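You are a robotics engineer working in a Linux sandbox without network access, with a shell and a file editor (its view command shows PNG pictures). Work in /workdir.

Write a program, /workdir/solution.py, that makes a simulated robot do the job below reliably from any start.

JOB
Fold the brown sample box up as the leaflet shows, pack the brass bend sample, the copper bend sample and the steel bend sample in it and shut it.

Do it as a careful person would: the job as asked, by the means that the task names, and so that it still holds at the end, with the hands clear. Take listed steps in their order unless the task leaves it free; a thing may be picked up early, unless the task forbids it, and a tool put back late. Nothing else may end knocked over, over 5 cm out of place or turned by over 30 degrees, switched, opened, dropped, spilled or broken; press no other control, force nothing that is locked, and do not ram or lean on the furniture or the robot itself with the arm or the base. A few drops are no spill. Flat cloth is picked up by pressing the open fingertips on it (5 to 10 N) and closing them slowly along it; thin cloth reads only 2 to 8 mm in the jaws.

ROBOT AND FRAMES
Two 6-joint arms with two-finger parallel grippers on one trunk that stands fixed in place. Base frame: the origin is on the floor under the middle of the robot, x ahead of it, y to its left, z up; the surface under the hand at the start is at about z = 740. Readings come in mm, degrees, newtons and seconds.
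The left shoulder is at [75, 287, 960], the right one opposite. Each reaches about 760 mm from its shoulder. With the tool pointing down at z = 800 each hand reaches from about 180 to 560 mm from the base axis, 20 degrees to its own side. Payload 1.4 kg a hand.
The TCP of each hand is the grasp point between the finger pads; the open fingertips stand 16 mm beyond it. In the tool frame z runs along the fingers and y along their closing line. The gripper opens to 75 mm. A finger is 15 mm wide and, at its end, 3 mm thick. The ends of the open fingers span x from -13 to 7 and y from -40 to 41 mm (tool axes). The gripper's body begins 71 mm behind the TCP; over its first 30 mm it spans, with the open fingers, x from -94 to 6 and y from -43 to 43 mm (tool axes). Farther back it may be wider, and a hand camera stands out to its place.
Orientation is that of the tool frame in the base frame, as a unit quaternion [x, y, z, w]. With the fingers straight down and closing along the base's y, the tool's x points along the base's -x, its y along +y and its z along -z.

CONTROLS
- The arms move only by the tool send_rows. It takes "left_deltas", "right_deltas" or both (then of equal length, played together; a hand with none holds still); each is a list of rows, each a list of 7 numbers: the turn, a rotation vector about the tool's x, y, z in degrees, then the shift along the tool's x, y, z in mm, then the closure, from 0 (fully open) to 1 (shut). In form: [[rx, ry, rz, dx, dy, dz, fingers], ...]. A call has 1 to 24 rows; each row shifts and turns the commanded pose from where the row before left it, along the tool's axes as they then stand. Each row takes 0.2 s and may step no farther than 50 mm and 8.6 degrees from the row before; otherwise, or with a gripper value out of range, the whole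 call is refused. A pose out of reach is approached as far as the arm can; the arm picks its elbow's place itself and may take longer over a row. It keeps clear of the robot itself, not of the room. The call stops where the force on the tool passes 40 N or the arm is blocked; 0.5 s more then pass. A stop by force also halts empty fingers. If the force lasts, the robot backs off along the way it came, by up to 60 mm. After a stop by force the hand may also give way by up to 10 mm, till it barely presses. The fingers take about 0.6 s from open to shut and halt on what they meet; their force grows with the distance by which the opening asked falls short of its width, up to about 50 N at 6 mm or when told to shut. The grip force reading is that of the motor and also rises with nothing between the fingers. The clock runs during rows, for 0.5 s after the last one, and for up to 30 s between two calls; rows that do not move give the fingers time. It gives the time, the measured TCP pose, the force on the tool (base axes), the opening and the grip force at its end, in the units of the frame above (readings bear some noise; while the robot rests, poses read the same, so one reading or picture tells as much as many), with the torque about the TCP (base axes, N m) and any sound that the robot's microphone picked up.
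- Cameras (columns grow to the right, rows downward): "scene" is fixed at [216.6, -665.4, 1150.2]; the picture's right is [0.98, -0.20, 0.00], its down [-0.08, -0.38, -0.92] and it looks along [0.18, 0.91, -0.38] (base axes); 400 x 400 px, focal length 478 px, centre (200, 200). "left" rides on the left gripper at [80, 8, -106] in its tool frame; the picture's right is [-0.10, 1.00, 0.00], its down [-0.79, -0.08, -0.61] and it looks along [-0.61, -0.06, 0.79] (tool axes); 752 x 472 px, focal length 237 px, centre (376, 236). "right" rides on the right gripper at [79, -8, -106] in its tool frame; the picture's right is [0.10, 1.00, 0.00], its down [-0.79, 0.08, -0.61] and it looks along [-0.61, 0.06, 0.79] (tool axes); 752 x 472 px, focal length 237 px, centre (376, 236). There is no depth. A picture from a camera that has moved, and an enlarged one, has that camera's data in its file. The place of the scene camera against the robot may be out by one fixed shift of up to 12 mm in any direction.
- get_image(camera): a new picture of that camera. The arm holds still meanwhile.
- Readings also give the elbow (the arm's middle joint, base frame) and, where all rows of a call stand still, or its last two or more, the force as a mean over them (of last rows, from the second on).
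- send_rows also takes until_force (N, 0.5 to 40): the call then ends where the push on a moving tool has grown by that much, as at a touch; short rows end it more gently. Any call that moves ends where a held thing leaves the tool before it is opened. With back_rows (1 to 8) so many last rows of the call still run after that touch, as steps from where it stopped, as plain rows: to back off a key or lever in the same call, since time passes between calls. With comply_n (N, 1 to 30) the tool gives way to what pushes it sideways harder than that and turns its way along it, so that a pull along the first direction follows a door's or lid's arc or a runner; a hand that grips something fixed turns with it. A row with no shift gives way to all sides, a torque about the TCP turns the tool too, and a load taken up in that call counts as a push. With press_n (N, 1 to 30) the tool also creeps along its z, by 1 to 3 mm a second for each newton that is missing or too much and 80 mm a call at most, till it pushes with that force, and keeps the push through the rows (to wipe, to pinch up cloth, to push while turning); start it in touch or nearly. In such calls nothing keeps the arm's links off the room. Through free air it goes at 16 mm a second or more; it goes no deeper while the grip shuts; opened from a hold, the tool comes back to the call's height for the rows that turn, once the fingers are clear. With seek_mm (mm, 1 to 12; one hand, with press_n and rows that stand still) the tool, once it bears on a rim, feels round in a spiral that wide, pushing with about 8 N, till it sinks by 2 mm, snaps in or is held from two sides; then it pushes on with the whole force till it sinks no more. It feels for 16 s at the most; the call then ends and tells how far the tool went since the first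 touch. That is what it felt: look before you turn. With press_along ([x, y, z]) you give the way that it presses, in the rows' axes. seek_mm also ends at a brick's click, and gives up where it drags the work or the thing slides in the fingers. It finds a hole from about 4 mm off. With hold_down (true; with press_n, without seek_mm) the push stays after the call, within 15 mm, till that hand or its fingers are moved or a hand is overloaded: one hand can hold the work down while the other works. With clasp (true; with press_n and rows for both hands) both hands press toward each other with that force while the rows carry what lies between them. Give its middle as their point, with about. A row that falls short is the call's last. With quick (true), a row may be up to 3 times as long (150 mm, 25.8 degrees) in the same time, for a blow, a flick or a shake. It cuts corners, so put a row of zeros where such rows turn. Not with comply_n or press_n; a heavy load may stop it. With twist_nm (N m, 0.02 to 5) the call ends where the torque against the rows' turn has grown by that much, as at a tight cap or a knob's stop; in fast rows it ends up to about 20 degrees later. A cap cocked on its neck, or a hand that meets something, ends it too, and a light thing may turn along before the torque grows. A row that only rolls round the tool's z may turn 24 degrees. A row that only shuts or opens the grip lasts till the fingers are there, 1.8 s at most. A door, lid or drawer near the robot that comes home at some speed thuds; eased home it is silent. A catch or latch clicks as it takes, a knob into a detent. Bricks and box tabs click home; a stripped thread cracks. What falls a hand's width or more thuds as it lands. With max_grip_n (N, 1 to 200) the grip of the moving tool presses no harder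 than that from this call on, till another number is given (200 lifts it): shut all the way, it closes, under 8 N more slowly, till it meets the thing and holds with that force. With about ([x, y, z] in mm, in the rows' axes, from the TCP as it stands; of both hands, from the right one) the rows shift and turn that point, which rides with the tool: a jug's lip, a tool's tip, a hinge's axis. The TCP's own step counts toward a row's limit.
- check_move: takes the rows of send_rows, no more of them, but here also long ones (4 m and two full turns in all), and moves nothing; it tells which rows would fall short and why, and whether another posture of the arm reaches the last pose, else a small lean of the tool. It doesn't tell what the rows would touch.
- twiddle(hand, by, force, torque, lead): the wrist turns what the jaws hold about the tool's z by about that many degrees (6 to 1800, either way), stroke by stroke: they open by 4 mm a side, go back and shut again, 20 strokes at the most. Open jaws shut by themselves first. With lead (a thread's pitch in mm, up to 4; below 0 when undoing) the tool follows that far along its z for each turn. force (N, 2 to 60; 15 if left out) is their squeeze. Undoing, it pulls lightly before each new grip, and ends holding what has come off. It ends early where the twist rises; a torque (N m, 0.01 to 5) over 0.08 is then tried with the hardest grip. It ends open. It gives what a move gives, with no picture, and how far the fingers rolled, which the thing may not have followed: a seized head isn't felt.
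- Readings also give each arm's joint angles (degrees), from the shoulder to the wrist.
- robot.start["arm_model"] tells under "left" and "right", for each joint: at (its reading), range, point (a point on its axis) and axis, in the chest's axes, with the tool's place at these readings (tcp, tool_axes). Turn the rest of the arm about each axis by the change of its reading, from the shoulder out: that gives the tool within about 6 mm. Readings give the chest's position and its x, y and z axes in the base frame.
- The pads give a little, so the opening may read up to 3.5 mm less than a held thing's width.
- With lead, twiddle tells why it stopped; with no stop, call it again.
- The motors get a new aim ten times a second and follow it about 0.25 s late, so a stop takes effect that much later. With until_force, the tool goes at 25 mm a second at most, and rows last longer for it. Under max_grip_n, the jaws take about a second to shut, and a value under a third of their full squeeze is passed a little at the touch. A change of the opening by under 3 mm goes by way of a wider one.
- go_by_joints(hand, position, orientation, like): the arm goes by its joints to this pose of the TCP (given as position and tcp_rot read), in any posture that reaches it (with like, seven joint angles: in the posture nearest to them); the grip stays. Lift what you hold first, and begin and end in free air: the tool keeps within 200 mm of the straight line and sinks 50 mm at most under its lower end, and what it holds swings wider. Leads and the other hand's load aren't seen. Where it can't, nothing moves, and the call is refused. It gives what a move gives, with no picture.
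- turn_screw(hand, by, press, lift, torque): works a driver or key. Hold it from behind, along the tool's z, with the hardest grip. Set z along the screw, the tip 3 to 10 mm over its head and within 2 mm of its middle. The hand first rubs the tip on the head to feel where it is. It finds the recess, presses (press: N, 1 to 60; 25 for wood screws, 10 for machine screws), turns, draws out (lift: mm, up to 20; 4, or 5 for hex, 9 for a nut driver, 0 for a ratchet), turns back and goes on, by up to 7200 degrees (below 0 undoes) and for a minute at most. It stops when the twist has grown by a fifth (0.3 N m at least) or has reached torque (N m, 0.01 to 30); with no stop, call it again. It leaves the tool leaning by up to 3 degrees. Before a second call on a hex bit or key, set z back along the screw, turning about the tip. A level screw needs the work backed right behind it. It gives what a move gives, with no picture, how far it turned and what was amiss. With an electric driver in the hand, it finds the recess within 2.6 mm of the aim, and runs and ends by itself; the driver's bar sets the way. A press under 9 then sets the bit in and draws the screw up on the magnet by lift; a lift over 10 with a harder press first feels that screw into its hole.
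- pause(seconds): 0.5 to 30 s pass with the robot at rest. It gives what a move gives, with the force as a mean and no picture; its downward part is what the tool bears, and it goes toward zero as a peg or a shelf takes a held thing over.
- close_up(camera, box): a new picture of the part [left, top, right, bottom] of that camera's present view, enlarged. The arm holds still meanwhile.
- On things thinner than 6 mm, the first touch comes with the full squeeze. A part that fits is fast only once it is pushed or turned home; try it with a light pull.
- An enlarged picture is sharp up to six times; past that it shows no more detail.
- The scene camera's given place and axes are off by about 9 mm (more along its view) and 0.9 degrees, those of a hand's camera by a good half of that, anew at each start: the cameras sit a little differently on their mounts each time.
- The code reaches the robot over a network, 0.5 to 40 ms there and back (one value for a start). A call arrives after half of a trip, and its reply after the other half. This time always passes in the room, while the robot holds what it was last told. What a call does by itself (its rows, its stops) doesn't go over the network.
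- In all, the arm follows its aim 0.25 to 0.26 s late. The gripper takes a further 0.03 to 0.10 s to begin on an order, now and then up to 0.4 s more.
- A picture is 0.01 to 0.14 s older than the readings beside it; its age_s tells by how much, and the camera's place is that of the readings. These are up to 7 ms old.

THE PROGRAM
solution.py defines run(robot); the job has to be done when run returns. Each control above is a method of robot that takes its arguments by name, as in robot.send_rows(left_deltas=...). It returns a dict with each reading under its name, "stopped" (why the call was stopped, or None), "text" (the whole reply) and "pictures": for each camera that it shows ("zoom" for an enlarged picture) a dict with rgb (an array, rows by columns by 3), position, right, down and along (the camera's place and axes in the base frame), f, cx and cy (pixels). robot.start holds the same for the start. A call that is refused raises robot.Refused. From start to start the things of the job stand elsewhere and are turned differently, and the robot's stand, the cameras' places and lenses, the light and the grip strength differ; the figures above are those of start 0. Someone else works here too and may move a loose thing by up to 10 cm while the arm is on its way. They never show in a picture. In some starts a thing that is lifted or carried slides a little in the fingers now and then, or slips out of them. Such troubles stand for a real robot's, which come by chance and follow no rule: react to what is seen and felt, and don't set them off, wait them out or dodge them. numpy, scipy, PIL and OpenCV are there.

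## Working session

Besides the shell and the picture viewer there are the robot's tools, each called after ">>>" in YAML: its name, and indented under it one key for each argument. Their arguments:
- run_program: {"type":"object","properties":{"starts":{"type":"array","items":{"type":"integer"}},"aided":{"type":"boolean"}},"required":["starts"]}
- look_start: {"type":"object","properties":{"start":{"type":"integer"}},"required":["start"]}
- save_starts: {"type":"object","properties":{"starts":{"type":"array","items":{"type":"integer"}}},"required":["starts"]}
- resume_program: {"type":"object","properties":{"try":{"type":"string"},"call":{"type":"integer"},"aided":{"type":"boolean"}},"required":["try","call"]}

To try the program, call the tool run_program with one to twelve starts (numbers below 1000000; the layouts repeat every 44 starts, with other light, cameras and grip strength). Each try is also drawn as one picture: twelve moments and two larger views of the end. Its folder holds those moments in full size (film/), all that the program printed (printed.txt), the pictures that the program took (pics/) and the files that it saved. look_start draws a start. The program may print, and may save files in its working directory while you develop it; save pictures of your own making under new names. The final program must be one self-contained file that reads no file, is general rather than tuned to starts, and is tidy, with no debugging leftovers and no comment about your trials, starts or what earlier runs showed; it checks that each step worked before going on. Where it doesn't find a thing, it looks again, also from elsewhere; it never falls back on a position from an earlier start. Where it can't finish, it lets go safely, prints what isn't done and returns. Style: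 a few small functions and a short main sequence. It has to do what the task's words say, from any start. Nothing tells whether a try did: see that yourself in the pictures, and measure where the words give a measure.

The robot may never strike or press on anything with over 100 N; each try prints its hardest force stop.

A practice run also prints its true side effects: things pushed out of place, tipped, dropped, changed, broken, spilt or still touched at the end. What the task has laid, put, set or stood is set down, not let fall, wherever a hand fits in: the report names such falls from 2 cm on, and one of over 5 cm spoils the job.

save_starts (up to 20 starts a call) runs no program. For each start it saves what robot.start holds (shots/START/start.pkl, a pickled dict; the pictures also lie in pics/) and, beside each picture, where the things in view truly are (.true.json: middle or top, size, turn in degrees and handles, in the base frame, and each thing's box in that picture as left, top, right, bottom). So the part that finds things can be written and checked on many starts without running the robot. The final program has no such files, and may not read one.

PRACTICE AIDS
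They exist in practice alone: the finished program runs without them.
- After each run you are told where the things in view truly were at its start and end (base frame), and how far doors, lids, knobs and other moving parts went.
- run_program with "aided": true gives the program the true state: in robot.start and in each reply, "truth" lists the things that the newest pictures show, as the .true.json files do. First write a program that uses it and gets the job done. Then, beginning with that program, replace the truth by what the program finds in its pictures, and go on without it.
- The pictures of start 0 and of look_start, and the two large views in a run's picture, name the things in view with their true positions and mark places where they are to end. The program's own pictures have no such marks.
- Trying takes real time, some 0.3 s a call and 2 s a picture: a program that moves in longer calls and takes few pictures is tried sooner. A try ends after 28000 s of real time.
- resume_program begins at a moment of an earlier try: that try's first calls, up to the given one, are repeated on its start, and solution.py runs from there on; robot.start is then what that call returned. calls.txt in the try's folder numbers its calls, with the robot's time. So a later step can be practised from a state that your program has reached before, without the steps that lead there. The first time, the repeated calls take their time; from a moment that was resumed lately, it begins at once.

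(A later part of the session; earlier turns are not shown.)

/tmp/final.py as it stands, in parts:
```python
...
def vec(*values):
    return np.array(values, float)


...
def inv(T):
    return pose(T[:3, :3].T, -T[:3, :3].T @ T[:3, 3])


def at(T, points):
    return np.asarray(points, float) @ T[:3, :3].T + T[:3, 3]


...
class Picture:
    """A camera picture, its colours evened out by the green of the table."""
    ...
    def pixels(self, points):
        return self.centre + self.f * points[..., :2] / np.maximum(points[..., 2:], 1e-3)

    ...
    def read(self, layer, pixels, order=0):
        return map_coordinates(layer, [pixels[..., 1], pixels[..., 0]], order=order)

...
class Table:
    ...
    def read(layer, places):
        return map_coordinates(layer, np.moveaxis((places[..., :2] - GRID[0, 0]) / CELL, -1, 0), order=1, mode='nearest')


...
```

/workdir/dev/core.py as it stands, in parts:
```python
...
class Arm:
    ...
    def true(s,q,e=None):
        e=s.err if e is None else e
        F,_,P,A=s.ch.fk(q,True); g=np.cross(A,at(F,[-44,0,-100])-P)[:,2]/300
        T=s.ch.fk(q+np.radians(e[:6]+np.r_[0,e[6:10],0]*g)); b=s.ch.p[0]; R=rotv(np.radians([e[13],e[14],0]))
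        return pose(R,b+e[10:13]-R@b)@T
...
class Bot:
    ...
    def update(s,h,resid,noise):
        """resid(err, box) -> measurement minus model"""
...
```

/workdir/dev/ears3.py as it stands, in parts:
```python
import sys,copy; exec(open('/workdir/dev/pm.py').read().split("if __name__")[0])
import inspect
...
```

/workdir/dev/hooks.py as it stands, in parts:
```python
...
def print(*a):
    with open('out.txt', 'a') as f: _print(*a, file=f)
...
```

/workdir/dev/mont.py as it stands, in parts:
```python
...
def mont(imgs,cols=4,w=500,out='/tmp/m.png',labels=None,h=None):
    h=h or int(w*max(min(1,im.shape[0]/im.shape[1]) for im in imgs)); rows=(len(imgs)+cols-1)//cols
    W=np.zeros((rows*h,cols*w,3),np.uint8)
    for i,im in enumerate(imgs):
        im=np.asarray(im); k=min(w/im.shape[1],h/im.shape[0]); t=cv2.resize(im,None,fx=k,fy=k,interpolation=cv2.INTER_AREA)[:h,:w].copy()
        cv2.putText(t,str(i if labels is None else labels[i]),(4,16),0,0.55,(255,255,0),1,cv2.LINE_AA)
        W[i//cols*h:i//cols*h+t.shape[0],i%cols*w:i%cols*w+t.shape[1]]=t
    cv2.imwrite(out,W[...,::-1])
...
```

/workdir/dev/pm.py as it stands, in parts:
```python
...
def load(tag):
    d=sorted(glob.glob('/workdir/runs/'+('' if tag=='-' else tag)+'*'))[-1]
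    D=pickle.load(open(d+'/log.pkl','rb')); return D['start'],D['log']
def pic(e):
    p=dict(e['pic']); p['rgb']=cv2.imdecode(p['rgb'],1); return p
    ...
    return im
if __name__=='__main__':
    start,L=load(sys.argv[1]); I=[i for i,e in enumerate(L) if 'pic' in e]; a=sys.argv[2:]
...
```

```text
truly, at the start (base frame, mm): brown sample box middle [486.0, 232.0, 742.0], turned 5.0 degrees; brass bend sample middle [361.0, 79.0, 749.0], turned -60.0 degrees; brown sample box inside top [486.0, 234.0, 743.0], turned 5.0 degrees; copper bend sample middle [527.0, -14.0, 749.0], turned 99.0 degrees; steel bend sample middle [426.0, -34.0, 749.0], turned 87.0 degrees; brown sample box left side middle [381.0, 222.0, 742.0], turned to -0.0 degrees (shut 90.0, open 0.0); brown sample box left back ear middle [372.0, 331.0, 742.0], turned to -0.0 degrees (shut 90.0, open 0.0); brown sample box left front ear middle [392.0, 113.0, 742.0], turned to 0.0 degrees (shut 90.0, open 0.0); brown sample box back wall middle [476.0, 341.0, 742.0], turned to -0.1 degrees (shut 90.0, open 0.0); brown sample box left lid wing middle [372.0, 440.0, 741.0], turned to 0.0 degrees (shut 90.0, open 0.0); brown sample box front wall middle [496.0, 123.0, 742.0], turned to 0.0 degrees (shut 90.0, open 0.0); brown sample box wall top middle [499.0, 94.0, 742.0], turned to 0.0 degrees (shut 90.0, open 0.0); brown sample box lid middle [466.0, 446.0, 741.0], turned to 0.1 degrees (shut 90.0, open 0.0); brown sample box inner wall middle [501.0, 66.0, 742.0], turned to 0.0 degrees (shut 90.0, open 0.0); brown sample box right side middle [590.0, 242.0, 742.0], turned to -0.0 degrees (shut 90.0, open 0.0); brown sample box right back ear middle [580.0, 351.0, 742.0], turned to -0.0 degrees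 (shut 90.0, open 0.0)
truly, at the end (base frame, mm): brown sample box middle [400.0, 37.0, 741.0], turned -1.0 degrees; brown sample box inside top [400.0, 39.0, 743.0], turned -1.0 degrees; brown sample box wall top middle [399.0, -44.0, 793.0], turned to 80.1 degrees (shut 90.0, open 0.0); brown sample box front wall middle [398.0, -47.0, 767.0], turned to 89.5 degrees (shut 90.0, open 0.0); brown sample box inner wall middle [399.0, -40.0, 768.0], turned to 99.0 degrees (shut 90.0, open 0.0); brown sample box lid middle [400.0, 42.0, 789.0], turned to 92.6 degrees (shut 90.0, open 0.0); brown sample box left side middle [321.0, 39.0, 767.0], turned to 89.5 degrees (shut 90.0, open 0.0); brown sample box left lid wing middle [325.0, 42.0, 769.0], turned to 88.9 degrees (shut 90.0, open 0.0); brown sample box right side middle [479.0, 36.0, 767.0], turned to 89.5 degrees (shut 90.0, open 0.0); brown sample box back wall middle [402.0, 121.0, 767.0], turned to 89.8 degrees (shut 90.0, open 0.0); brown sample box left back ear middle [351.0, 119.0, 767.0], turned to 89.6 degrees (shut 90.0, open 0.0); leaflet middle [781.0, 183.0, 873.0], turned -86.0 degrees
truly, parts that move: brown sample box left side turns from 90 (shut) to 0 (open) degrees: -0 at the start, -0 to 142 on the way, 89.5 at the end; brown sample box left back ear turns from 90 (shut) to 0 (open) degrees: -0 at the start, -14.2 to 172 on the way, 89.6 at the end; brown sample box left front ear turns from 90 (shut) to 0 (open) degrees: 0 at the start, -14.2 to 162.6 on the way, 89.6 at the end; brown sample box back wall turns from 90 (shut) to 0 (open) degrees: -0.1 at the start, -0.2 to 90.5 on the way, 89.8 at the end; brown sample box left lid wing turns from 90 (shut) to 0 (open) degrees: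 0 at the start, 0 to 160.5 on the way, 88.9 at the end; brown sample box front wall turns from 90 (shut) to 0 (open) degrees: 0 at the start, -0.2 to 91.2 on the way, 89.5 at the end; brown sample box wall top turns from 90 (shut) to 0 (open) degrees: 0 at the start, 0 to 98.3 on the way, 80.1 at the end; brown sample box lid turns from 90 (shut) to 0 (open) degrees: 0.1 at the start, -0.4 to 92.6 on the way, 92.6 at the end

start 31: the program ran to its end; ended at 1148 s after 1365 calls; force stops 0; side effects: none; picture: runs/078_start31/film.png
truly, at the start (base frame, mm): brown sample box middle [492.0, 61.0, 741.0], turned 9.0 degrees; brass bend sample middle [369.0, -223.0, 749.0], turned 10.0 degrees; brown sample box inside top [491.0, 63.0, 743.0], turned 9.0 degrees; copper bend sample middle [342.0, -107.0, 749.0], turned 134.0 degrees; steel bend sample middle [643.0, -210.0, 749.0], turned 170.0 degrees; brown sample box left front ear middle [406.0, -64.0, 741.0], turned to -0.0 degrees (shut 90.0, open 0.0); brown sample box left side middle [388.0, 44.0, 741.0], turned to -0.0 degrees (shut 90.0, open 0.0); brown sample box left back ear middle [371.0, 152.0, 741.0], turned to 0.0 degrees (shut 90.0, open 0.0); brown sample box inner wall middle [519.0, -104.0, 741.0], turned to -0.0 degrees (shut 90.0, open 0.0); brown sample box wall top middle [514.0, -76.0, 741.0], turned to -0.0 degrees (shut 90.0, open 0.0); brown sample box front wall middle [510.0, -47.0, 741.0], turned to -0.0 degrees (shut 90.0, open 0.0); brown sample box left lid wing middle [363.0, 260.0, 741.0], turned to 0.0 degrees (shut 90.0, open 0.0); brown sample box back wall middle [474.0, 169.0, 741.0], turned to -0.0 degrees (shut 90.0, open 0.0); brown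 sample box lid middle [457.0, 272.0, 741.0], turned to 0.0 degrees (shut 90.0, open 0.0); brown sample box right front ear middle [613.0, -31.0, 741.0], turned to -0.0 degrees (shut 90.0, open 0.0); brown sample box right side middle [595.0, 78.0, 741.0], turned to -0.0 degrees (shut 90.0, open 0.0)
truly, at the end (base frame, mm): brown sample box middle [401.0, 41.0, 741.0], turned 1.0 degrees; brown sample box inside top [401.0, 43.0, 743.0], turned 1.0 degrees; brown sample box wall top middle [402.0, -40.0, 793.0], turned to 75.6 degrees (shut 90.0, open 0.0); brown sample box front wall middle [403.0, -43.0, 767.0], turned to 89.6 degrees (shut 90.0, open 0.0); brown sample box inner wall middle [402.0, -36.0, 769.0], turned to 103.3 degrees (shut 90.0, open 0.0); brown sample box left front ear middle [353.0, -41.0, 767.0], turned to 89.6 degrees (shut 90.0, open 0.0); brown sample box lid middle [401.0, 46.0, 790.0], turned to 92.0 degrees (shut 90.0, open 0.0); brown sample box left lid wing middle [326.0, 42.0, 771.0], turned to 87.9 degrees (shut 90.0, open 0.0); brown sample box left side middle [322.0, 39.0, 767.0], turned to 89.4 degrees (shut 90.0, open 0.0); brown sample box right side middle [480.0, 42.0, 767.0], turned to 89.4 degrees (shut 90.0, open 0.0); brown sample box back wall middle [399.0, 125.0, 767.0], turned to 89.5 degrees (shut 90.0, open 0.0); brown sample box left back ear middle [349.0, 121.0, 767.0], turned to 89.6 degrees (shut 90.0, open 0.0); leaflet middle [763.0, 63.0, 873.0], turned -86.0 degrees
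truly, parts that move: brown sample box left front ear turns from 90 (shut) to 0 (open) degrees: -0 at the start, -6.8 to 162.6 on the way, 89.6 at the end; brown sample box left side turns from 90 (shut) to 0 (open) degrees: -0 at the start, -0 to 138.4 on the way, 89.4 at the end; brown sample box left back ear turns from 90 (shut) to 0 (open) degrees: 0 at the start, -6.8 to 172 on the way, 89.6 at the end; brown sample box inner wall turns from 90 (shut) to 0 (open) degrees: -0 at the start, -0 to 109.8 on the way, 103.3 at the end; brown sample box wall top turns from 90 (shut) to 0 (open) degrees: -0 at the start, -0 to 80.3 on the way, 75.6 at the end; brown sample box front wall turns from 90 (shut) to 0 (open) degrees: -0 at the start, -0.1 to 91.3 on the way, 89.6 at the end; brown sample box left lid wing turns from 90 (shut) to 0 (open) degrees: 0 at the start, 0 to 145.5 on the way, 87.9 at the end; brown sample box back wall turns from 90 (shut) to 0 (open) degrees: -0 at the start, -1.1 to 90.5 on the way, 89.5 at the end

start 32: the program ran to its end; ended at 1155 s after 1378 calls; force stops 0; side effects: none; picture: runs/078_start32/film.png
truly, at the start (base frame, mm): brown sample box middle [405.0, 55.0, 742.0], turned -1.0 degrees; brass bend sample middle [263.0, -92.0, 749.0], turned 137.0 degrees; brown sample box inside top [405.0, 57.0, 743.0], turned -1.0 degrees; copper bend sample middle [553.0, -207.0, 749.0], turned -108.0 degrees; steel bend sample middle [350.0, -123.0, 752.0], turned -169.0 degrees; brown sample box left side middle [300.0, 57.0, 742.0], turned to 0.0 degrees (shut 90.0, open 0.0); brown sample box left back ear middle [302.0, 166.0, 741.0], turned to 0.0 degrees (shut 90.0, open 0.0); brown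 sample box back wall middle [407.0, 165.0, 742.0], turned to 0.0 degrees (shut 90.0, open 0.0); brown sample box left front ear middle [298.0, -53.0, 742.0], turned to 0.0 degrees (shut 90.0, open 0.0); brown sample box front wall middle [403.0, -54.0, 742.0], turned to -0.0 degrees (shut 90.0, open 0.0); brown sample box inner wall middle [402.0, -112.0, 741.0], turned to 0.0 degrees (shut 90.0, open 0.0); brown sample box wall top middle [402.0, -83.0, 741.0], turned to 0.0 degrees (shut 90.0, open 0.0); brown sample box right side middle [509.0, 54.0, 742.0], turned to -0.0 degrees (shut 90.0, open 0.0); brown sample box left lid wing middle [314.0, 275.0, 741.0], turned to 0.0 degrees (shut 90.0, open 0.0); brown sample box right back ear middle [511.0, 163.0, 742.0], turned to 0.0 degrees (shut 90.0, open 0.0); brown sample box lid middle [408.0, 270.0, 741.0], turned to 0.0 degrees (shut 90.0, open 0.0)
truly, at the end (base frame, mm): brown sample box middle [391.0, 45.0, 741.0], turned 3.0 degrees; brown sample box inside top [391.0, 47.0, 743.0], turned 3.0 degrees; brown sample box wall top middle [395.0, -36.0, 793.0], turned to 81.0 degrees (shut 90.0, open 0.0); brown sample box front wall middle [396.0, -39.0, 767.0], turned to 89.5 degrees (shut 90.0, open 0.0); brown sample box inner wall middle [395.0, -32.0, 768.0], turned to 98.1 degrees (shut 90.0, open 0.0); brown sample box lid middle [391.0, 51.0, 790.0], turned to 92.6 degrees (shut 90.0, open 0.0); brown sample box left lid wing middle [320.0, 44.0, 770.0], turned to 100.3 degrees (shut 90.0, open 0.0); brown sample box left side middle [312.0, 41.0, 767.0], turned to 89.4 degrees (shut 90.0, open 0.0); brown sample box right side middle [470.0, 49.0, 767.0], turned to 89.4 degrees (shut 90.0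, open 0.0); brown sample box back wall middle [386.0, 129.0, 767.0], turned to 89.2 degrees (shut 90.0, open 0.0); brown sample box left back ear middle [336.0, 123.0, 767.0], turned to 89.5 degrees (shut 90.0, open 0.0); leaflet middle [687.0, 174.0, 873.0], turned -75.0 degrees
truly, parts that move: brown sample box left side turns from 90 (shut) to 0 (open) degrees: 0 at the start, 0 to 138.9 on the way, 89.4 at the end; brown sample box left back ear turns from 90 (shut) to 0 (open) degrees: 0 at the start, -7.9 to 172 on the way, 89.5 at the end; brown sample box back wall turns from 90 (shut) to 0 (open) degrees: 0 at the start, -0.1 to 90.5 on the way, 89.2 at the end; brown sample box left front ear turns from 90 (shut) to 0 (open) degrees: 0 at the start, -7.9 to 163.3 on the way, 89.6 at the end; brown sample box front wall turns from 90 (shut) to 0 (open) degrees: -0 at the start, -0.2 to 91.2 on the way, 89.5 at the end; brown sample box inner wall turns from 90 (shut) to 0 (open) degrees: 0 at the start, 0 to 109.3 on the way, 98.1 at the end; brown sample box wall top turns from 90 (shut) to 0 (open) degrees: 0 at the start, -0.1 to 98.5 on the way, 81 at the end; brown sample box right side turns from 90 (shut) to 0 (open) degrees: -0 at the start, -0 to 137.2 on the way, 89.4 at the end

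start 33: the program ran to its end; ended at 1139 s after 1382 calls; force stops 0; side effects: none; picture: runs/078_start33/film.png
truly, at the start (base frame, mm): brown sample box middle [470.0, 172.0, 742.0], turned 29.0 degrees; brass bend sample middle [331.0, -97.0, 749.0], turned -153.0 degrees; brown sample box inside top [469.0, 173.0, 743.0], turned 29.0 degrees; copper bend sample middle [440.0, -204.0, 749.0], turned -127.0 degrees; steel bend sample middle [532.0, -55.0, 749.0], turned 93.0 degrees; brown sample box left back ear middle [325.0, 216.0, 742.0], turned to -0.0 degrees (shut 90.0, open 0.0); brown sample box left side middle [379.0, 121.0, 742.0], turned to -0.0 degrees (shut 90.0, open 0.0); brown sample box back wall middle [416.0, 268.0, 742.0], turned to -0.1 degrees (shut 90.0, open 0.0); brown sample box left lid wing middle [281.0, 316.0, 741.0], turned to 0.0 degrees (shut 90.0, open 0.0); brown sample box lid middle [365.0, 359.0, 741.0], turned to 0.1 degrees (shut 90.0, open 0.0); brown sample box left front ear middle [433.0, 25.0, 742.0], turned to 0.0 degrees (shut 90.0, open 0.0); brown sample box front wall middle [524.0, 76.0, 742.0], turned to 0.0 degrees (shut 90.0, open 0.0); brown sample box right back ear middle [508.0, 318.0, 742.0], turned to -0.0 degrees (shut 90.0, open 0.0); brown sample box right side middle [561.0, 223.0, 742.0], turned to -0.0 degrees (shut 90.0, open 0.0); brown sample box wall top middle [538.0, 51.0, 742.0], turned to 0.0 degrees (shut 90.0, open 0.0); brown sample box right lid wing middle [446.0, 408.0, 741.0], turned to 0.0 degrees (shut 90.0, open 0.0)
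truly, at the end (base frame, mm): brown sample box middle [387.0, 35.0, 741.0], turned 3.0 degrees; brown sample box inside top [387.0, 37.0, 743.0], turned 3.0 degrees; brown sample box wall top middle [391.0, -46.0, 793.0], turned to 80.9 degrees (shut 90.0, open 0.0); brown sample box front wall middle [391.0, -49.0, 767.0], turned to 89.5 degrees (shut 90.0, open 0.0); brown sample box inner wall middle [391.0, -42.0, 768.0], turned to 98.2 degrees (shut 90.0, open 0.0); brown sample box lid middle [387.0, 41.0, 789.0], turned to 93.5 degrees (shut 90.0, open 0.0); brown sample box left side middle [308.0, 31.0, 767.0], turned to 89.5 degrees (shut 90.0, open 0.0); brown sample box left lid wing middle [313.0, 35.0, 769.0], turned to 91.7 degrees (shut 90.0, open 0.0); brown sample box right side middle [466.0, 39.0, 767.0], turned to 89.5 degrees (shut 90.0, open 0.0); brown sample box back wall middle [383.0, 120.0, 767.0], turned to 88.9 degrees (shut 90.0, open 0.0); brown sample box left back ear middle [333.0, 114.0, 767.0], turned to 89.5 degrees (shut 90.0, open 0.0); leaflet middle [780.0, 224.0, 873.0], turned -89.0 degrees
truly, parts that move: brown sample box left back ear turns from 90 (shut) to 0 (open) degrees: -0 at the start, -6.9 to 172 on the way, 89.5 at the end; brown sample box left side turns from 90 (shut) to 0 (open) degrees: -0 at the start, -0 to 138.5 on the way, 89.5 at the end; brown sample box back wall turns from 90 (shut) to 0 (open) degrees: -0.1 at the start, -0.1 to 90.5 on the way, 88.9 at the end; brown sample box left lid wing turns from 90 (shut) to 0 (open) degrees: 0 at the start, 0 to 172 on the way, 91.7 at the end; brown sample box lid turns from 90 (shut) to 0 (open) degrees: 0.1 at the start, -0.6 to 93.5 on the way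, 93.5 at the end; brown sample box left front ear turns from 90 (shut) to 0 (open) degrees: 0 at the start, -7 to 158.6 on the way, 89.6 at the end; brown sample box front wall turns from 90 (shut) to 0 (open) degrees: 0 at the start, -0.1 to 90.7 on the way, 89.5 at the end; brown sample box right back ear turns from 90 (shut) to 0 (open) degrees: -0 at the start, -5.4 to 172 on the way, 89.5 at the end
```

```bash
cd /workdir
sh dev/sum 078 | cut -c1-230; sed -n '/CKPT fold_front_ears/,$p' runs/078_start29/out.txt | cut -c1-170
```

```text
== runs/078_start22: survey:66 raise_sid:400 fold_fron:527 roll_fron:642 fold_back:741 pack_samp:925 crease_li:1541 shut_box:1647 
crease_lid: stopped in row 2 (left hand): the force on the tool passed its limit at 40 N (the readings are from after the stop); the commanded pose is now the measured on
   at 980 crease_lid:1666>bend:1321>curl:1294 [391.  43.   0.] FWg=65
== runs/078_start23: survey:66 raise_sid:436 fold_fron:569 roll_fron:674 fold_back:761 pack_samp:922 crease_li:1370 shut_box:1476 
crease_lid: stopped in row 1 (left hand): the force on the tool passed its limit at 40 N (the readings are from after the stop); the commanded pose is now the measured on
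   at 840 crease_lid:1666>bend:1321>curl:1294 [396.  37.  -0.] FWg=54
crease_lid: stopped in row 1 (left hand): the force on the tool passed its limit at 40 N (the readings are from after the stop); the commanded pose is now the measured on
   at 1044 crease_lid:1666>bend:1321>curl:1306 [393.  35.   1.] WT=79 NWg=172 FWg=93
== runs/078_start24: 
survey: the box is not to be seen
   at 21 survey:910>calibrate:806 [367. 154. -33.] 
survey: the box is not to be seen
   at 52 survey:910>calibrate:806 [363. 147. -34.] 
survey: the box is not to be seen
   at 83 survey:910>calibrate:806 [366. 160. -35.] 
GAVE UP 
== runs/078_start25: survey:66 raise_sid:495 fold_fron:626 roll_fron:737 fold_back:822 pack_samp:976 crease_li:1314 shut_box:1420 
== runs/078_start26: survey:66 raise_sid:412 fold_fron:508 roll_fron:615 fold_back:702 pack_samp:841 crease_li:1174 shut_box:1280 
== runs/078_start27: 
survey: the box is not to be seen
   at 24 survey:910>calibrate:806 [449.  64.  -1.] 
survey: the box is not to be seen
   at 55 survey:910>calibrate:806 [447.  73.  -2.] 
survey: the box is not to be seen
   at 87 survey:910>calibrate:806 [451.  53.  -0.] 
GAVE UP 
== runs/078_start28: survey:66 raise_sid:373 fold_fron:471 roll_fron:584 fold_back:665 pack_samp:855 crease_li:1311 shut_box:1417 
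== runs/078_start29: survey:66 raise_sid:411 fold_fron:509 
roll_front: stopped in row 9 (right hand): the arm was blocked (hand on something outside); the commanded pose is now the measured one
   at 506 roll_front:1618>roll_over:1604>tip_front:1530 [411. 153.  -4.] NS=88 FS=92 NFE=89 FFE=90 FW=88 WT=77 IW=71
roll_front: stopped in row 9 (right hand): the arm was blocked (hand on something outside); the commanded pose is now the measured one
   at 575 roll_front:1618>roll_over:1604>tip_front:1530 [391. 147.  -5.] NS=88 FW=87 WT=70 IW=78
roll_front: the left hand cannot reach
   at 592 roll_front:1618>roll_over:1585>look_at_flap:1256>leaned:431 [373. 175.  -5.] NS=72 FS=74 NFE=83 FFE=84 FW=52 WT=41 IW=42
GAVE UP 
== runs/078_start30: survey:66 raise_sid:503 fold_fron:601 roll_fron:710 fold_back:795 pack_samp:946 crease_li:1311 shut_box:1415 
crease_lid: stopped in row 4 (left hand): the force on the tool passed its limit at 40 N (the readings are from after the stop); the commanded pose is now the measured on
   at 980 crease_lid:1666>bend:1321>curl:1306 [394.  37.   1.] NWg=144 FWg=93
== runs/078_start31: survey:66 raise_sid:450 fold_fron:546 roll_fron:655 fold_back:742 pack_samp:888 crease_li:1265 shut_box:1365 
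raise_sides: the box is not to be seen
   at 191 raise_sides:1382>sweep:1360>look:755 [388. 156.   2.] 
== runs/078_start32: survey:66 raise_sid:397 fold_fron:528 roll_fron:641 fold_back:724 pack_samp:883 crease_li:1272 shut_box:1378 
crease_lid: a pose is out of reach
   at 963 crease_lid:1666>bend:1321>curl:1306 [392.  39.   3.] NWg=172 FWg=92
== runs/078_start33: survey:66 raise_sid:470 fold_fron:585 roll_fron:692 fold_back:777 pack_samp:932 crease_li:1276 shut_box:1382 
CKPT fold_front_ears 509
459 felt r -2,-206,3 F3,6,-8 g75/0 
463 front r -0,-203,4 F-0,1,-0 g75/0 
464 under r -1,-184,5 F2,2,-2 g75/0 
466 up r 1,-156,64 F0,2,4 g75/0 FW=24 WT=13 IW=21
468 up r 1,-104,97 F3,4,-1 g75/0 FW=62
481 up r -26,-88,78 F2,4,-2 g54/0 NFE=87 FFE=87 FW=84 WT=9 IW=15
484 stood l -53,62,1 F4,0,-16 g31/12 NS=92 NFE=90
486 over r -27,-71,71 F1,5,-6 g54/0 FFE=96 FW=90 WT=19 IW=27
487 over r -26,-66,63 F2,4,-9 g54/2 FS=76 FFE=104 WT=40 IW=30
488 over r -25,-64,57 F4,7,-15 g54/3 FS=80 FFE=110 WT=52
503 stood l 52,63,2 F-2,0,-13 g34/0 NS=86 FS=88 NFE=96 WT=69 IW=27
!! 505.9 stopped in row 9 (right hand): the arm was blocked (hand on something outside); the commanded pose is now the 
roll_front: stopped in row 9 (right hand): the arm was blocked (hand on something outside); the commanded pose is now the measured one
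   at 506 roll_front:1618>roll_over:1604>tip_front:1530 [411. 153.  -4.] NS=88 FS=92 NFE=89 FFE=90 FW=88 WT=77 IW=71
  look left (55, 57) [ 6.7  6.4 -0. ] [403.5 147.   -4.8]
  look left (71, 37) [ 20.9 -24.6  -0.2] [391.8 179.3  -4.9]
  look left (28, 32) [-3.1  0.5 -0. ] [394.8 178.8  -4.8]
  look left (33, 27) [-3.7 41.3  0. ] [391.5 135.9  -5.6]
  look left (46, 38) [-3.9 -2.4 -0. ] [395.8 181.3  -4.8]
549 up r -29,-89,75 F1,3,-1 g54/0 NS=72 FS=74 NFE=83 FFE=84 FW=56 WT=42 IW=36
552 stood l -53,57,1 F2,1,-16 g30/12 NS=92 NFE=89
554 over r -32,-72,66 F1,2,-4 g54/1 FFE=87 FW=64 WT=50 IW=43
555 over r -31,-62,62 F2,2,-7 g55/3 FFE=101 FW=74
556 over r -28,-57,56 F2,-1,-11 g55/4 FS=77 FFE=113 FW=81
572 stood l 50,63,2 F-3,1,-11 g33/10 NS=82 FS=92 FFE=90 WT=45 IW=59
!! 575.0 stopped in row 9 (right hand): the arm was blocked (hand on something outside); the commanded pose is now the 
roll_front: stopped in row 9 (right hand): the arm was blocked (hand on something outside); the commanded pose is now the measured one
   at 575 roll_front:1618>roll_over:1604>tip_front:1530 [391. 147.  -5.] NS=88 FW=87 WT=70 IW=78
  look left (42, 83) [ 6.   4.7 -0. ] [384.7 142.7  -4.9]
  look left (67, 37) [ 19.9 -26.4  -0.2] [373.3 175.1  -5.2]
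roll_front: the left hand cannot reach
   at 592 roll_front:1618>roll_over:1585>look_at_flap:1256>leaned:431 [373. 175.  -5.] NS=72 FS=74 NFE=83 FFE=84 FW=52 WT=41 IW=42
GAVE UP 
```

>>> save_starts:
  starts: [24,27,68,71,29,22]

```text
shots/24: start.pkl, pics/000_scene.true.json, pics/000_right.true.json, pics/000_left.true.json
shots/27: start.pkl, pics/000_scene.true.json, pics/000_right.true.json, pics/000_left.true.json
shots/68: start.pkl, pics/000_scene.true.json, pics/000_right.true.json, pics/000_left.true.json
shots/71: start.pkl, pics/000_scene.true.json, pics/000_right.true.json, pics/000_left.true.json
shots/29: start.pkl, pics/000_scene.true.json, pics/000_right.true.json, pics/000_left.true.json
shots/22: start.pkl, pics/000_scene.true.json, pics/000_right.true.json, pics/000_left.true.json
```

```bash
cd /workdir && python3 dev/pm.py 078_start24 "0,1,2" 3 && cp /tmp/m.png /tmp/a.png && python3 dev/pm.py 078_start27 "0,1,2" 3 && python3 - <<'EOF'
import cv2,numpy as np,json,glob
a=cv2.imread('/tmp/a.png'); b=cv2.imread('/tmp/m.png')
r=[cv2.resize(cv2.imread(f'/workdir/shots/{s}/pics/000_{c}.png'),(w,313)) for s in(24,27) for c,w in(('scene',313),('right',437))]
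cv2.imwrite('/tmp/m.png',np.vstack([a,b,np.hstack(r)[:,:1500]]))
for s in (24,68,27,71):
    T={}
    for f in glob.glob(f'/workdir/shots/{s}/pics/*.true.json'): T.update({t['name']:t for t in json.load(open(f))['things']})
    print(s,[(k,v['centre'],v.get('yaw'),v.get('size')) for k,v in T.items() if k in('brown sample box','leaflet') or 'bend' in k])
EOF
```

```text
24 [('brown sample box', [449.0, 292.0, 742.0], 145.0, [158.0, 168.0, 3.0]), ('brass bend sample', [389.0, -120.0, 749.0], 111.0, [50.0, 32.0, 19.0]), ('copper bend sample', [549.0, -80.0, 749.0], 164.0, [50.0, 50.0, 19.0]), ('steel bend sample', [630.0, 70.0, 749.0], -35.0, [50.0, 36.0, 19.0])]
68 [('brown sample box', [449.0, 291.0, 742.0], 145.0, [158.0, 168.0, 3.0]), ('brass bend sample', [389.0, -120.0, 749.0], 111.0, [50.0, 32.0, 19.0]), ('copper bend sample', [549.0, -80.0, 749.0], 164.0, [50.0, 50.0, 19.0]), ('steel bend sample', [630.0, 70.0, 749.0], -35.0, [50.0, 36.0, 19.0])]
27 [('brown sample box', [470.0, 243.0, 742.0], 176.0, [158.0, 168.0, 3.0]), ('brass bend sample', [311.0, 24.0, 749.0], 81.0, [50.0, 32.0, 19.0]), ('copper bend sample', [319.0, -187.0, 749.0], -158.0, [50.0, 50.0, 19.0]), ('steel bend sample', [396.0, -127.0, 749.0], 54.0, [50.0, 36.0, 19.0])]
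71 [('brown sample box', [470.0, 243.0, 742.0], 176.0, [158.0, 168.0, 3.0]), ('brass bend sample', [311.0, 24.0, 749.0], 81.0, [50.0, 32.0, 19.0]), ('copper bend sample', [319.0, -187.0, 749.0], -158.0, [50.0, 50.0, 19.0]), ('steel bend sample', [396.0, -127.0, 749.0], 54.0, [50.0, 36.0, 19.0])]
```

View /tmp/m.png

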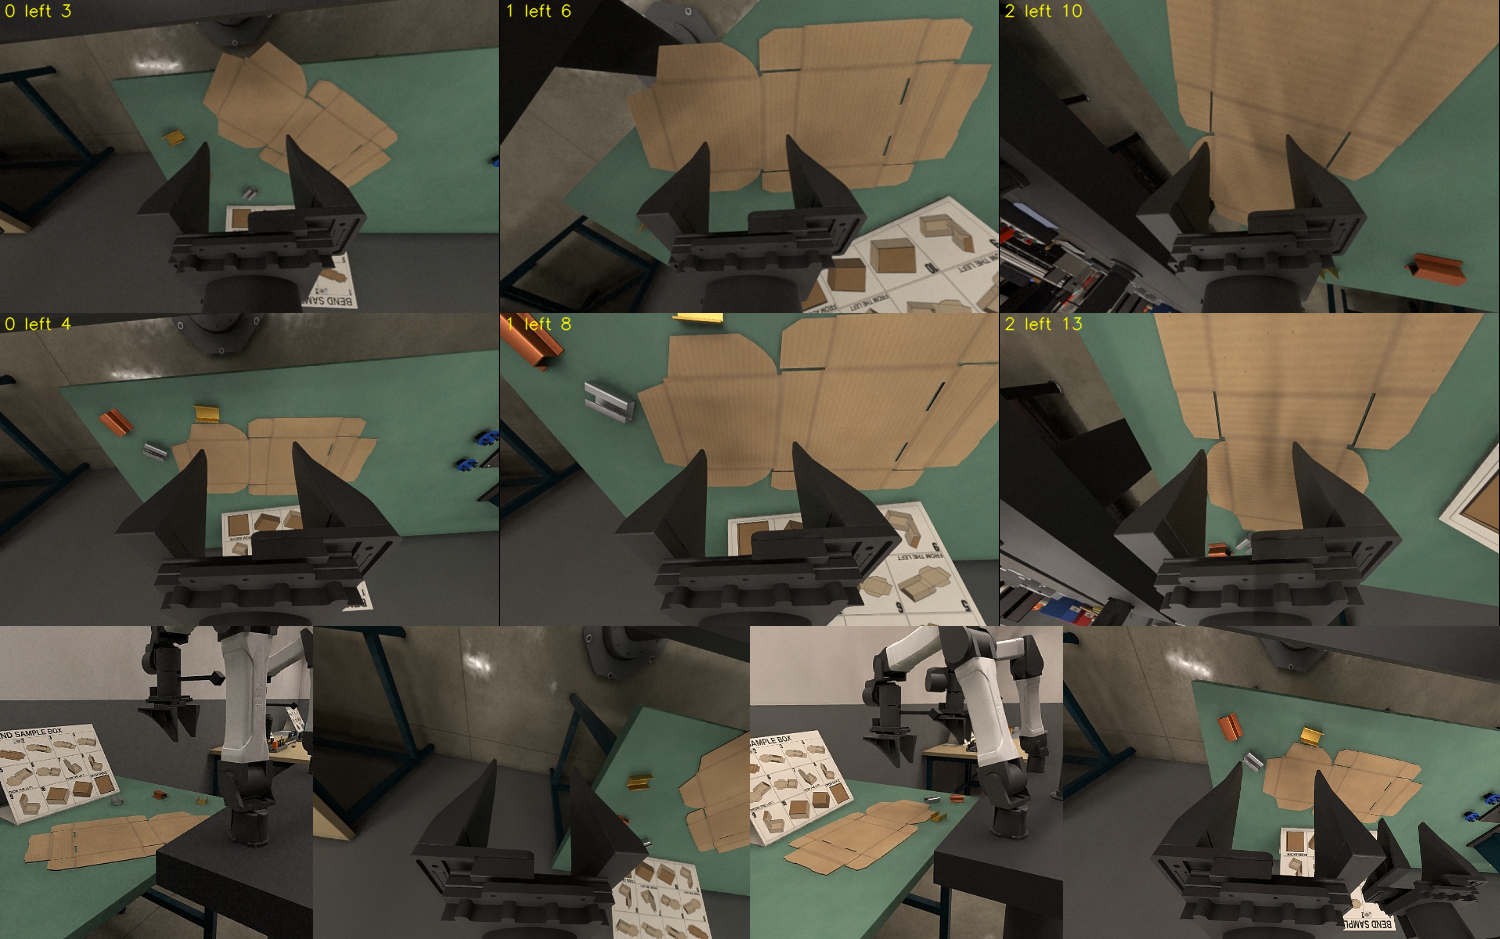

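```bash
cd /workdir; grep -h " drag " runs/07[678]_*/out.txt | cut -c1-130 | awk '{print}' | head -44; python3 - <<'EOF'
import cv2,numpy as np
a=[cv2.resize(cv2.imread(f'/workdir/shots/{s}/pics/000_scene.png'),None,fx=1.8,fy=1.8,interpolation=cv2.INTER_CUBIC) for s in (24,22)]
cv2.imwrite('/tmp/m.png',np.hstack(a))
import json; print(json.load(open('/workdir/shots/24/pics/000_scene.json')) if __import__('os').path.exists('/workdir/shots/24/pics/000_scene.json') else '')
import pickle
for s in (24,22):
    p=pickle.load(open(f'/workdir/shots/{s}/start.pkl','rb'))['pictures']['scene']; print({k:np.round(v,2) for k,v in p.items() if k!='rgb'})
EOF
```

```text
129 drag [365. 144. -18.] > [398. 145.   0.] = [383. 145.  -7.] [385. 141.  -7.]
330 drag [382. 142.  -3.] > [398. 145.   6.] = [387. 145.   1.] [389. 142.   1.]
155 drag [319.  45. -12.] > [366. 145.   0.] = [364. 142.  -1.] [368. 146.  -1.]
364 drag [370. 139.   0.] > [398. 145.   6.] = [385. 146.   4.] [388. 153.   5.]
379 drag [385. 146.   4.] > [398. 145.   6.] = [400. 144.   5.] [404. 151.   5.]
491 drag [405. 144.   2.] > [397. 150.   5.] = [396. 149.   6.] [398. 155.   6.]
160 drag [440.  12.  -4.] > [398. 145.   0.] = [401. 141.   2.] [407. 137.   2.]
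182 drag [499. 274.  13.] > [398. 145.   0.] = [401. 160.   8.] [404. 159.   8.]
277 drag [421. 165.  10.] > [398. 145.   0.] = [387. 158.   1.] [392. 155.   1.]
386 drag [381. 153.   6.] > [398. 145.   6.] = [395. 147.   6.] [399. 145.   6.]
485 drag [416. 145.  -5.] > [401. 150.   1.] = [392. 150.   2.] [396. 147.   1.]
149 drag [514. 146.  11.] > [398. 145.   0.] = [381. 155.   4.] [389. 155.   4.]
178 drag [381. 155.   4.] > [398. 145.   0.] = [406. 142.  -1.] [414. 141.   0.]
453 drag [425. 133. -13.] > [401. 150.   1.] = [398. 150.  -0.] [405. 149.   0.]
633 drag [388. 152.   6.] > [401. 150.   1.] = [400. 150.  -2.] [ 241.  138. -168.]
140 drag [373. -24.  35.] > [398. 145.   0.] = [399. 139.   7.] [407. 139.   8.]
382 drag [416. 137.  -2.] > [401. 150.   1.] = [391. 153.  -2.] [398. 155.  -2.]
92 drag [329.  90.  22.] > [394. 145.   0.] = [403. 151.   2.] [410. 147.   2.]
299 drag [411. 140.   0.] > [397. 150.   1.] = [393. 150.  -0.] [399. 149.   0.]
128 drag [278.  49. -21.] > [398. 145.   0.] = [387. 146.  -8.] [394. 143.  -8.]
271 drag [385. 140.  -5.] > [398. 145.   6.] = [394. 148.   4.] [400. 146.   4.]
94 drag [440.  35.  13.] > [398. 145.   0.] = [411. 136.   3.] [416. 132.   3.]
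208 drag [414. 134.   3.] > [398. 145.   0.] = [396. 147.   2.] [401. 144.   2.]
126 drag [396. 216.  -6.] > [398. 145.   0.] = [392. 146.   1.] [399. 143.   1.]
340 drag [401. 140.  -6.] > [401. 150.   1.] = [402. 151.   1.] [409. 149.   1.]
123 drag [377. 145.  -9.] > [398. 145.   0.] = [385. 146.  -4.] [387. 143.  -4.]
280 drag [385. 143.  -0.] > [398. 145.   6.] = [390. 146.   4.] [392. 144.   3.]
218 drag [307. 186.  -3.] > [398. 145.   0.] = [400. 146.   1.] [404. 149.   2.]
465 drag [413. 143.  -3.] > [401. 150.   1.] = [399. 148.   1.] [402. 153.   1.]
118 drag [420. 277.  -8.] > [398. 145.   0.] = [413. 168.  -8.] [411. 167.  -8.]
151 drag [413. 168.  -8.] > [398. 145.   0.] = [392. 144.  -3.] [388. 141.  -3.]
275 drag [382. 134.   5.] > [398. 145.   6.] = [400. 146.   6.] [397. 146.   7.]
351 drag [413. 143.  -1.] > [398. 145.   6.] = [394. 144.   3.] [390. 143.   3.]
468 drag [406. 135.  -6.] > [401. 150.   1.] = [401. 147.  -1.] [397. 147.   0.]
657 drag [410. 142.  -1.] > [401. 150.   1.] = [404. 147.  -1.] [402. 147.   0.]
147 drag [497. 236.   8.] > [398. 145.   0.] = [413. 160.   4.] [404. 156.   4.]
179 drag [413. 160.   4.] > [398. 145.   0.] = [405. 146.  -0.] [397. 140.  -1.]
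129 drag [401. 107. -10.] > [398. 145.   0.] = [398. 144.   0.] [408. 143.   1.]
370 drag [413. 134.  -6.] > [401. 150.   1.] = [401. 149.   1.] [410. 149.   2.]
142 drag [314. 131.  -1.] > [398. 145.   0.] = [392. 143.   3.] [394. 139.   2.]
186 drag [499. 274.  13.] > [398. 145.   0.] = [402. 160.   8.] [404. 159.   8.]
465 drag [412. 169.  -0.] > [401. 150.   1.] = [398. 152.  -1.] [401. 151.  -1.]
153 drag [514. 147.  11.] > [402. 145.   2.] = [394. 153.   5.] [403. 153.   6.]
182 drag [394. 153.   5.] > [402. 145.   2.] = [405. 143.   2.] [413. 142.   2.]
{'position': [-108.7, 760.7, 1097.6], 'right': [-0.7773, -0.6292, 0.0], 'down': [-0.1768, 0.2184, -0.9597], 'along': [0.6038, -0.746, -0.281], 'f': 380.6, 'cx': 200.0, 'cy': 200.0, 'age_s': 0.052}
{'position': array([-108.7,  760.7, 1097.6]), 'right': array([-0.78, -0.63,  0.  ]), 'down': array([-0.18,  0.22, -0.96]), 'along': array([ 0.6 , -0.75, -0.28]), 'f': np.float64(380.6), 'cx': np.float64(200.0), 'cy': np.float64(200.0), 'age_s': np.float64(0.05)}
{'position': array([ 393.1,  853.8, 1105.7]), 'right': array([-1.  ,  0.05,  0.  ]), 'down': array([ 0.02,  0.34, -0.94]), 'along': array([-0.05, -0.94, -0.34]), 'f': np.float64(435.8), 'cx': np.float64(200.0), 'cy': np.float64(200.0), 'age_s': np.float64(0.1)}
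```

View /tmp/m.png

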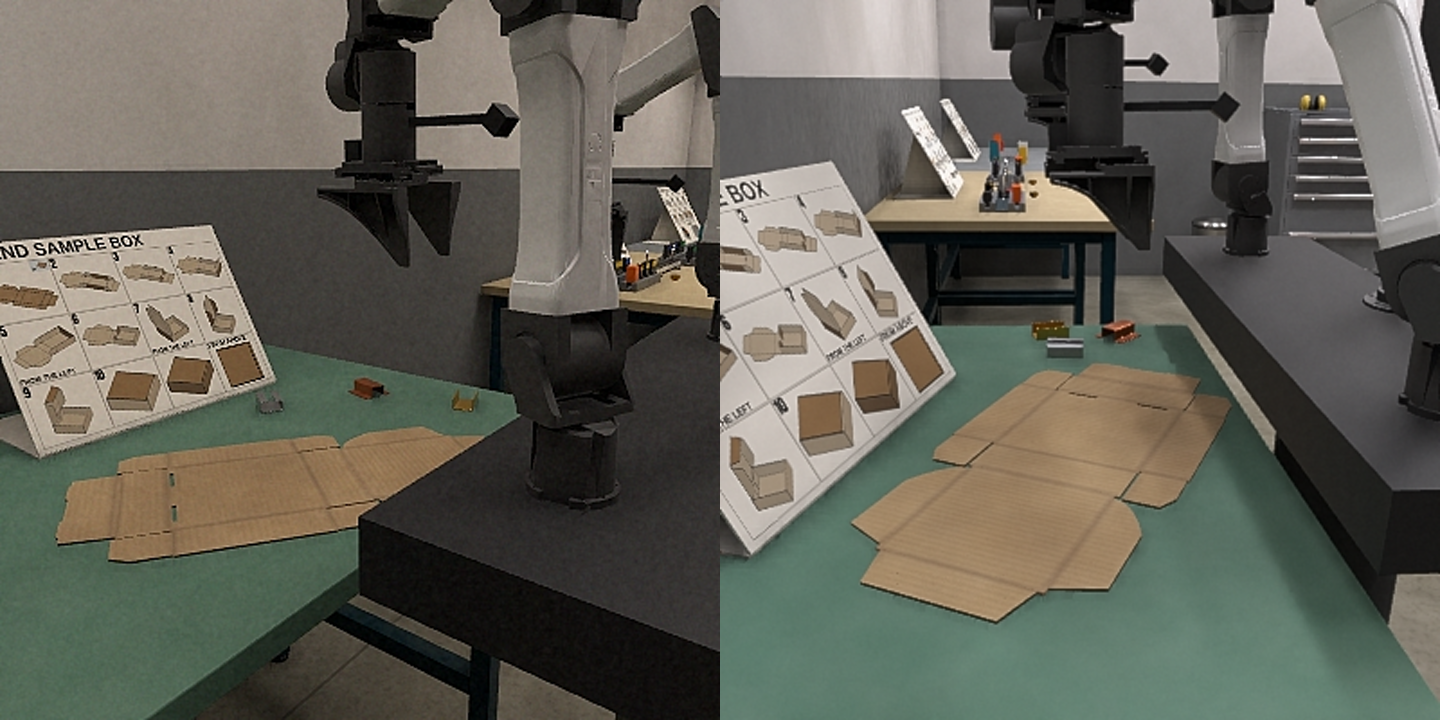

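```bash
cd /workdir && cat > /tmp/v.py <<'EOF'
import sys; exec(open('/workdir/dev/pm.py').read().split("if __name__")[0])
ims=[]
for run,n in (('077_start18',56),('078_start24',1),('078_start27',0),('077_start13',63)):
    start,L=load(run); e=[e for e in L if 'pic' in e][n]; p=pic(e); P=Picture(p); im=(255*(p['rgb']/255.)**.55).astype(np.uint8).copy()
    V=P.given
    for x,col in((0,(255,0,0)),(60,(255,255,0)),(120,(0,255,255)),(180,(0,0,255))):
        for y in range(-400,501,100):
            X=at(inv(V),vec(x,y,742))
            if X[2]>20:
                q=P.pixels(X).astype(int); cv2.circle(im,tuple(map(int,q)),2,col,-1)
                if x==0: cv2.putText(im,str(y),tuple(map(int,q)),0,.4,(255,255,255))
    ims.append(im)
mont(ims,cols=2,w=750)
EOF
python3 /tmp/v.py
```

```text
(no output)
```

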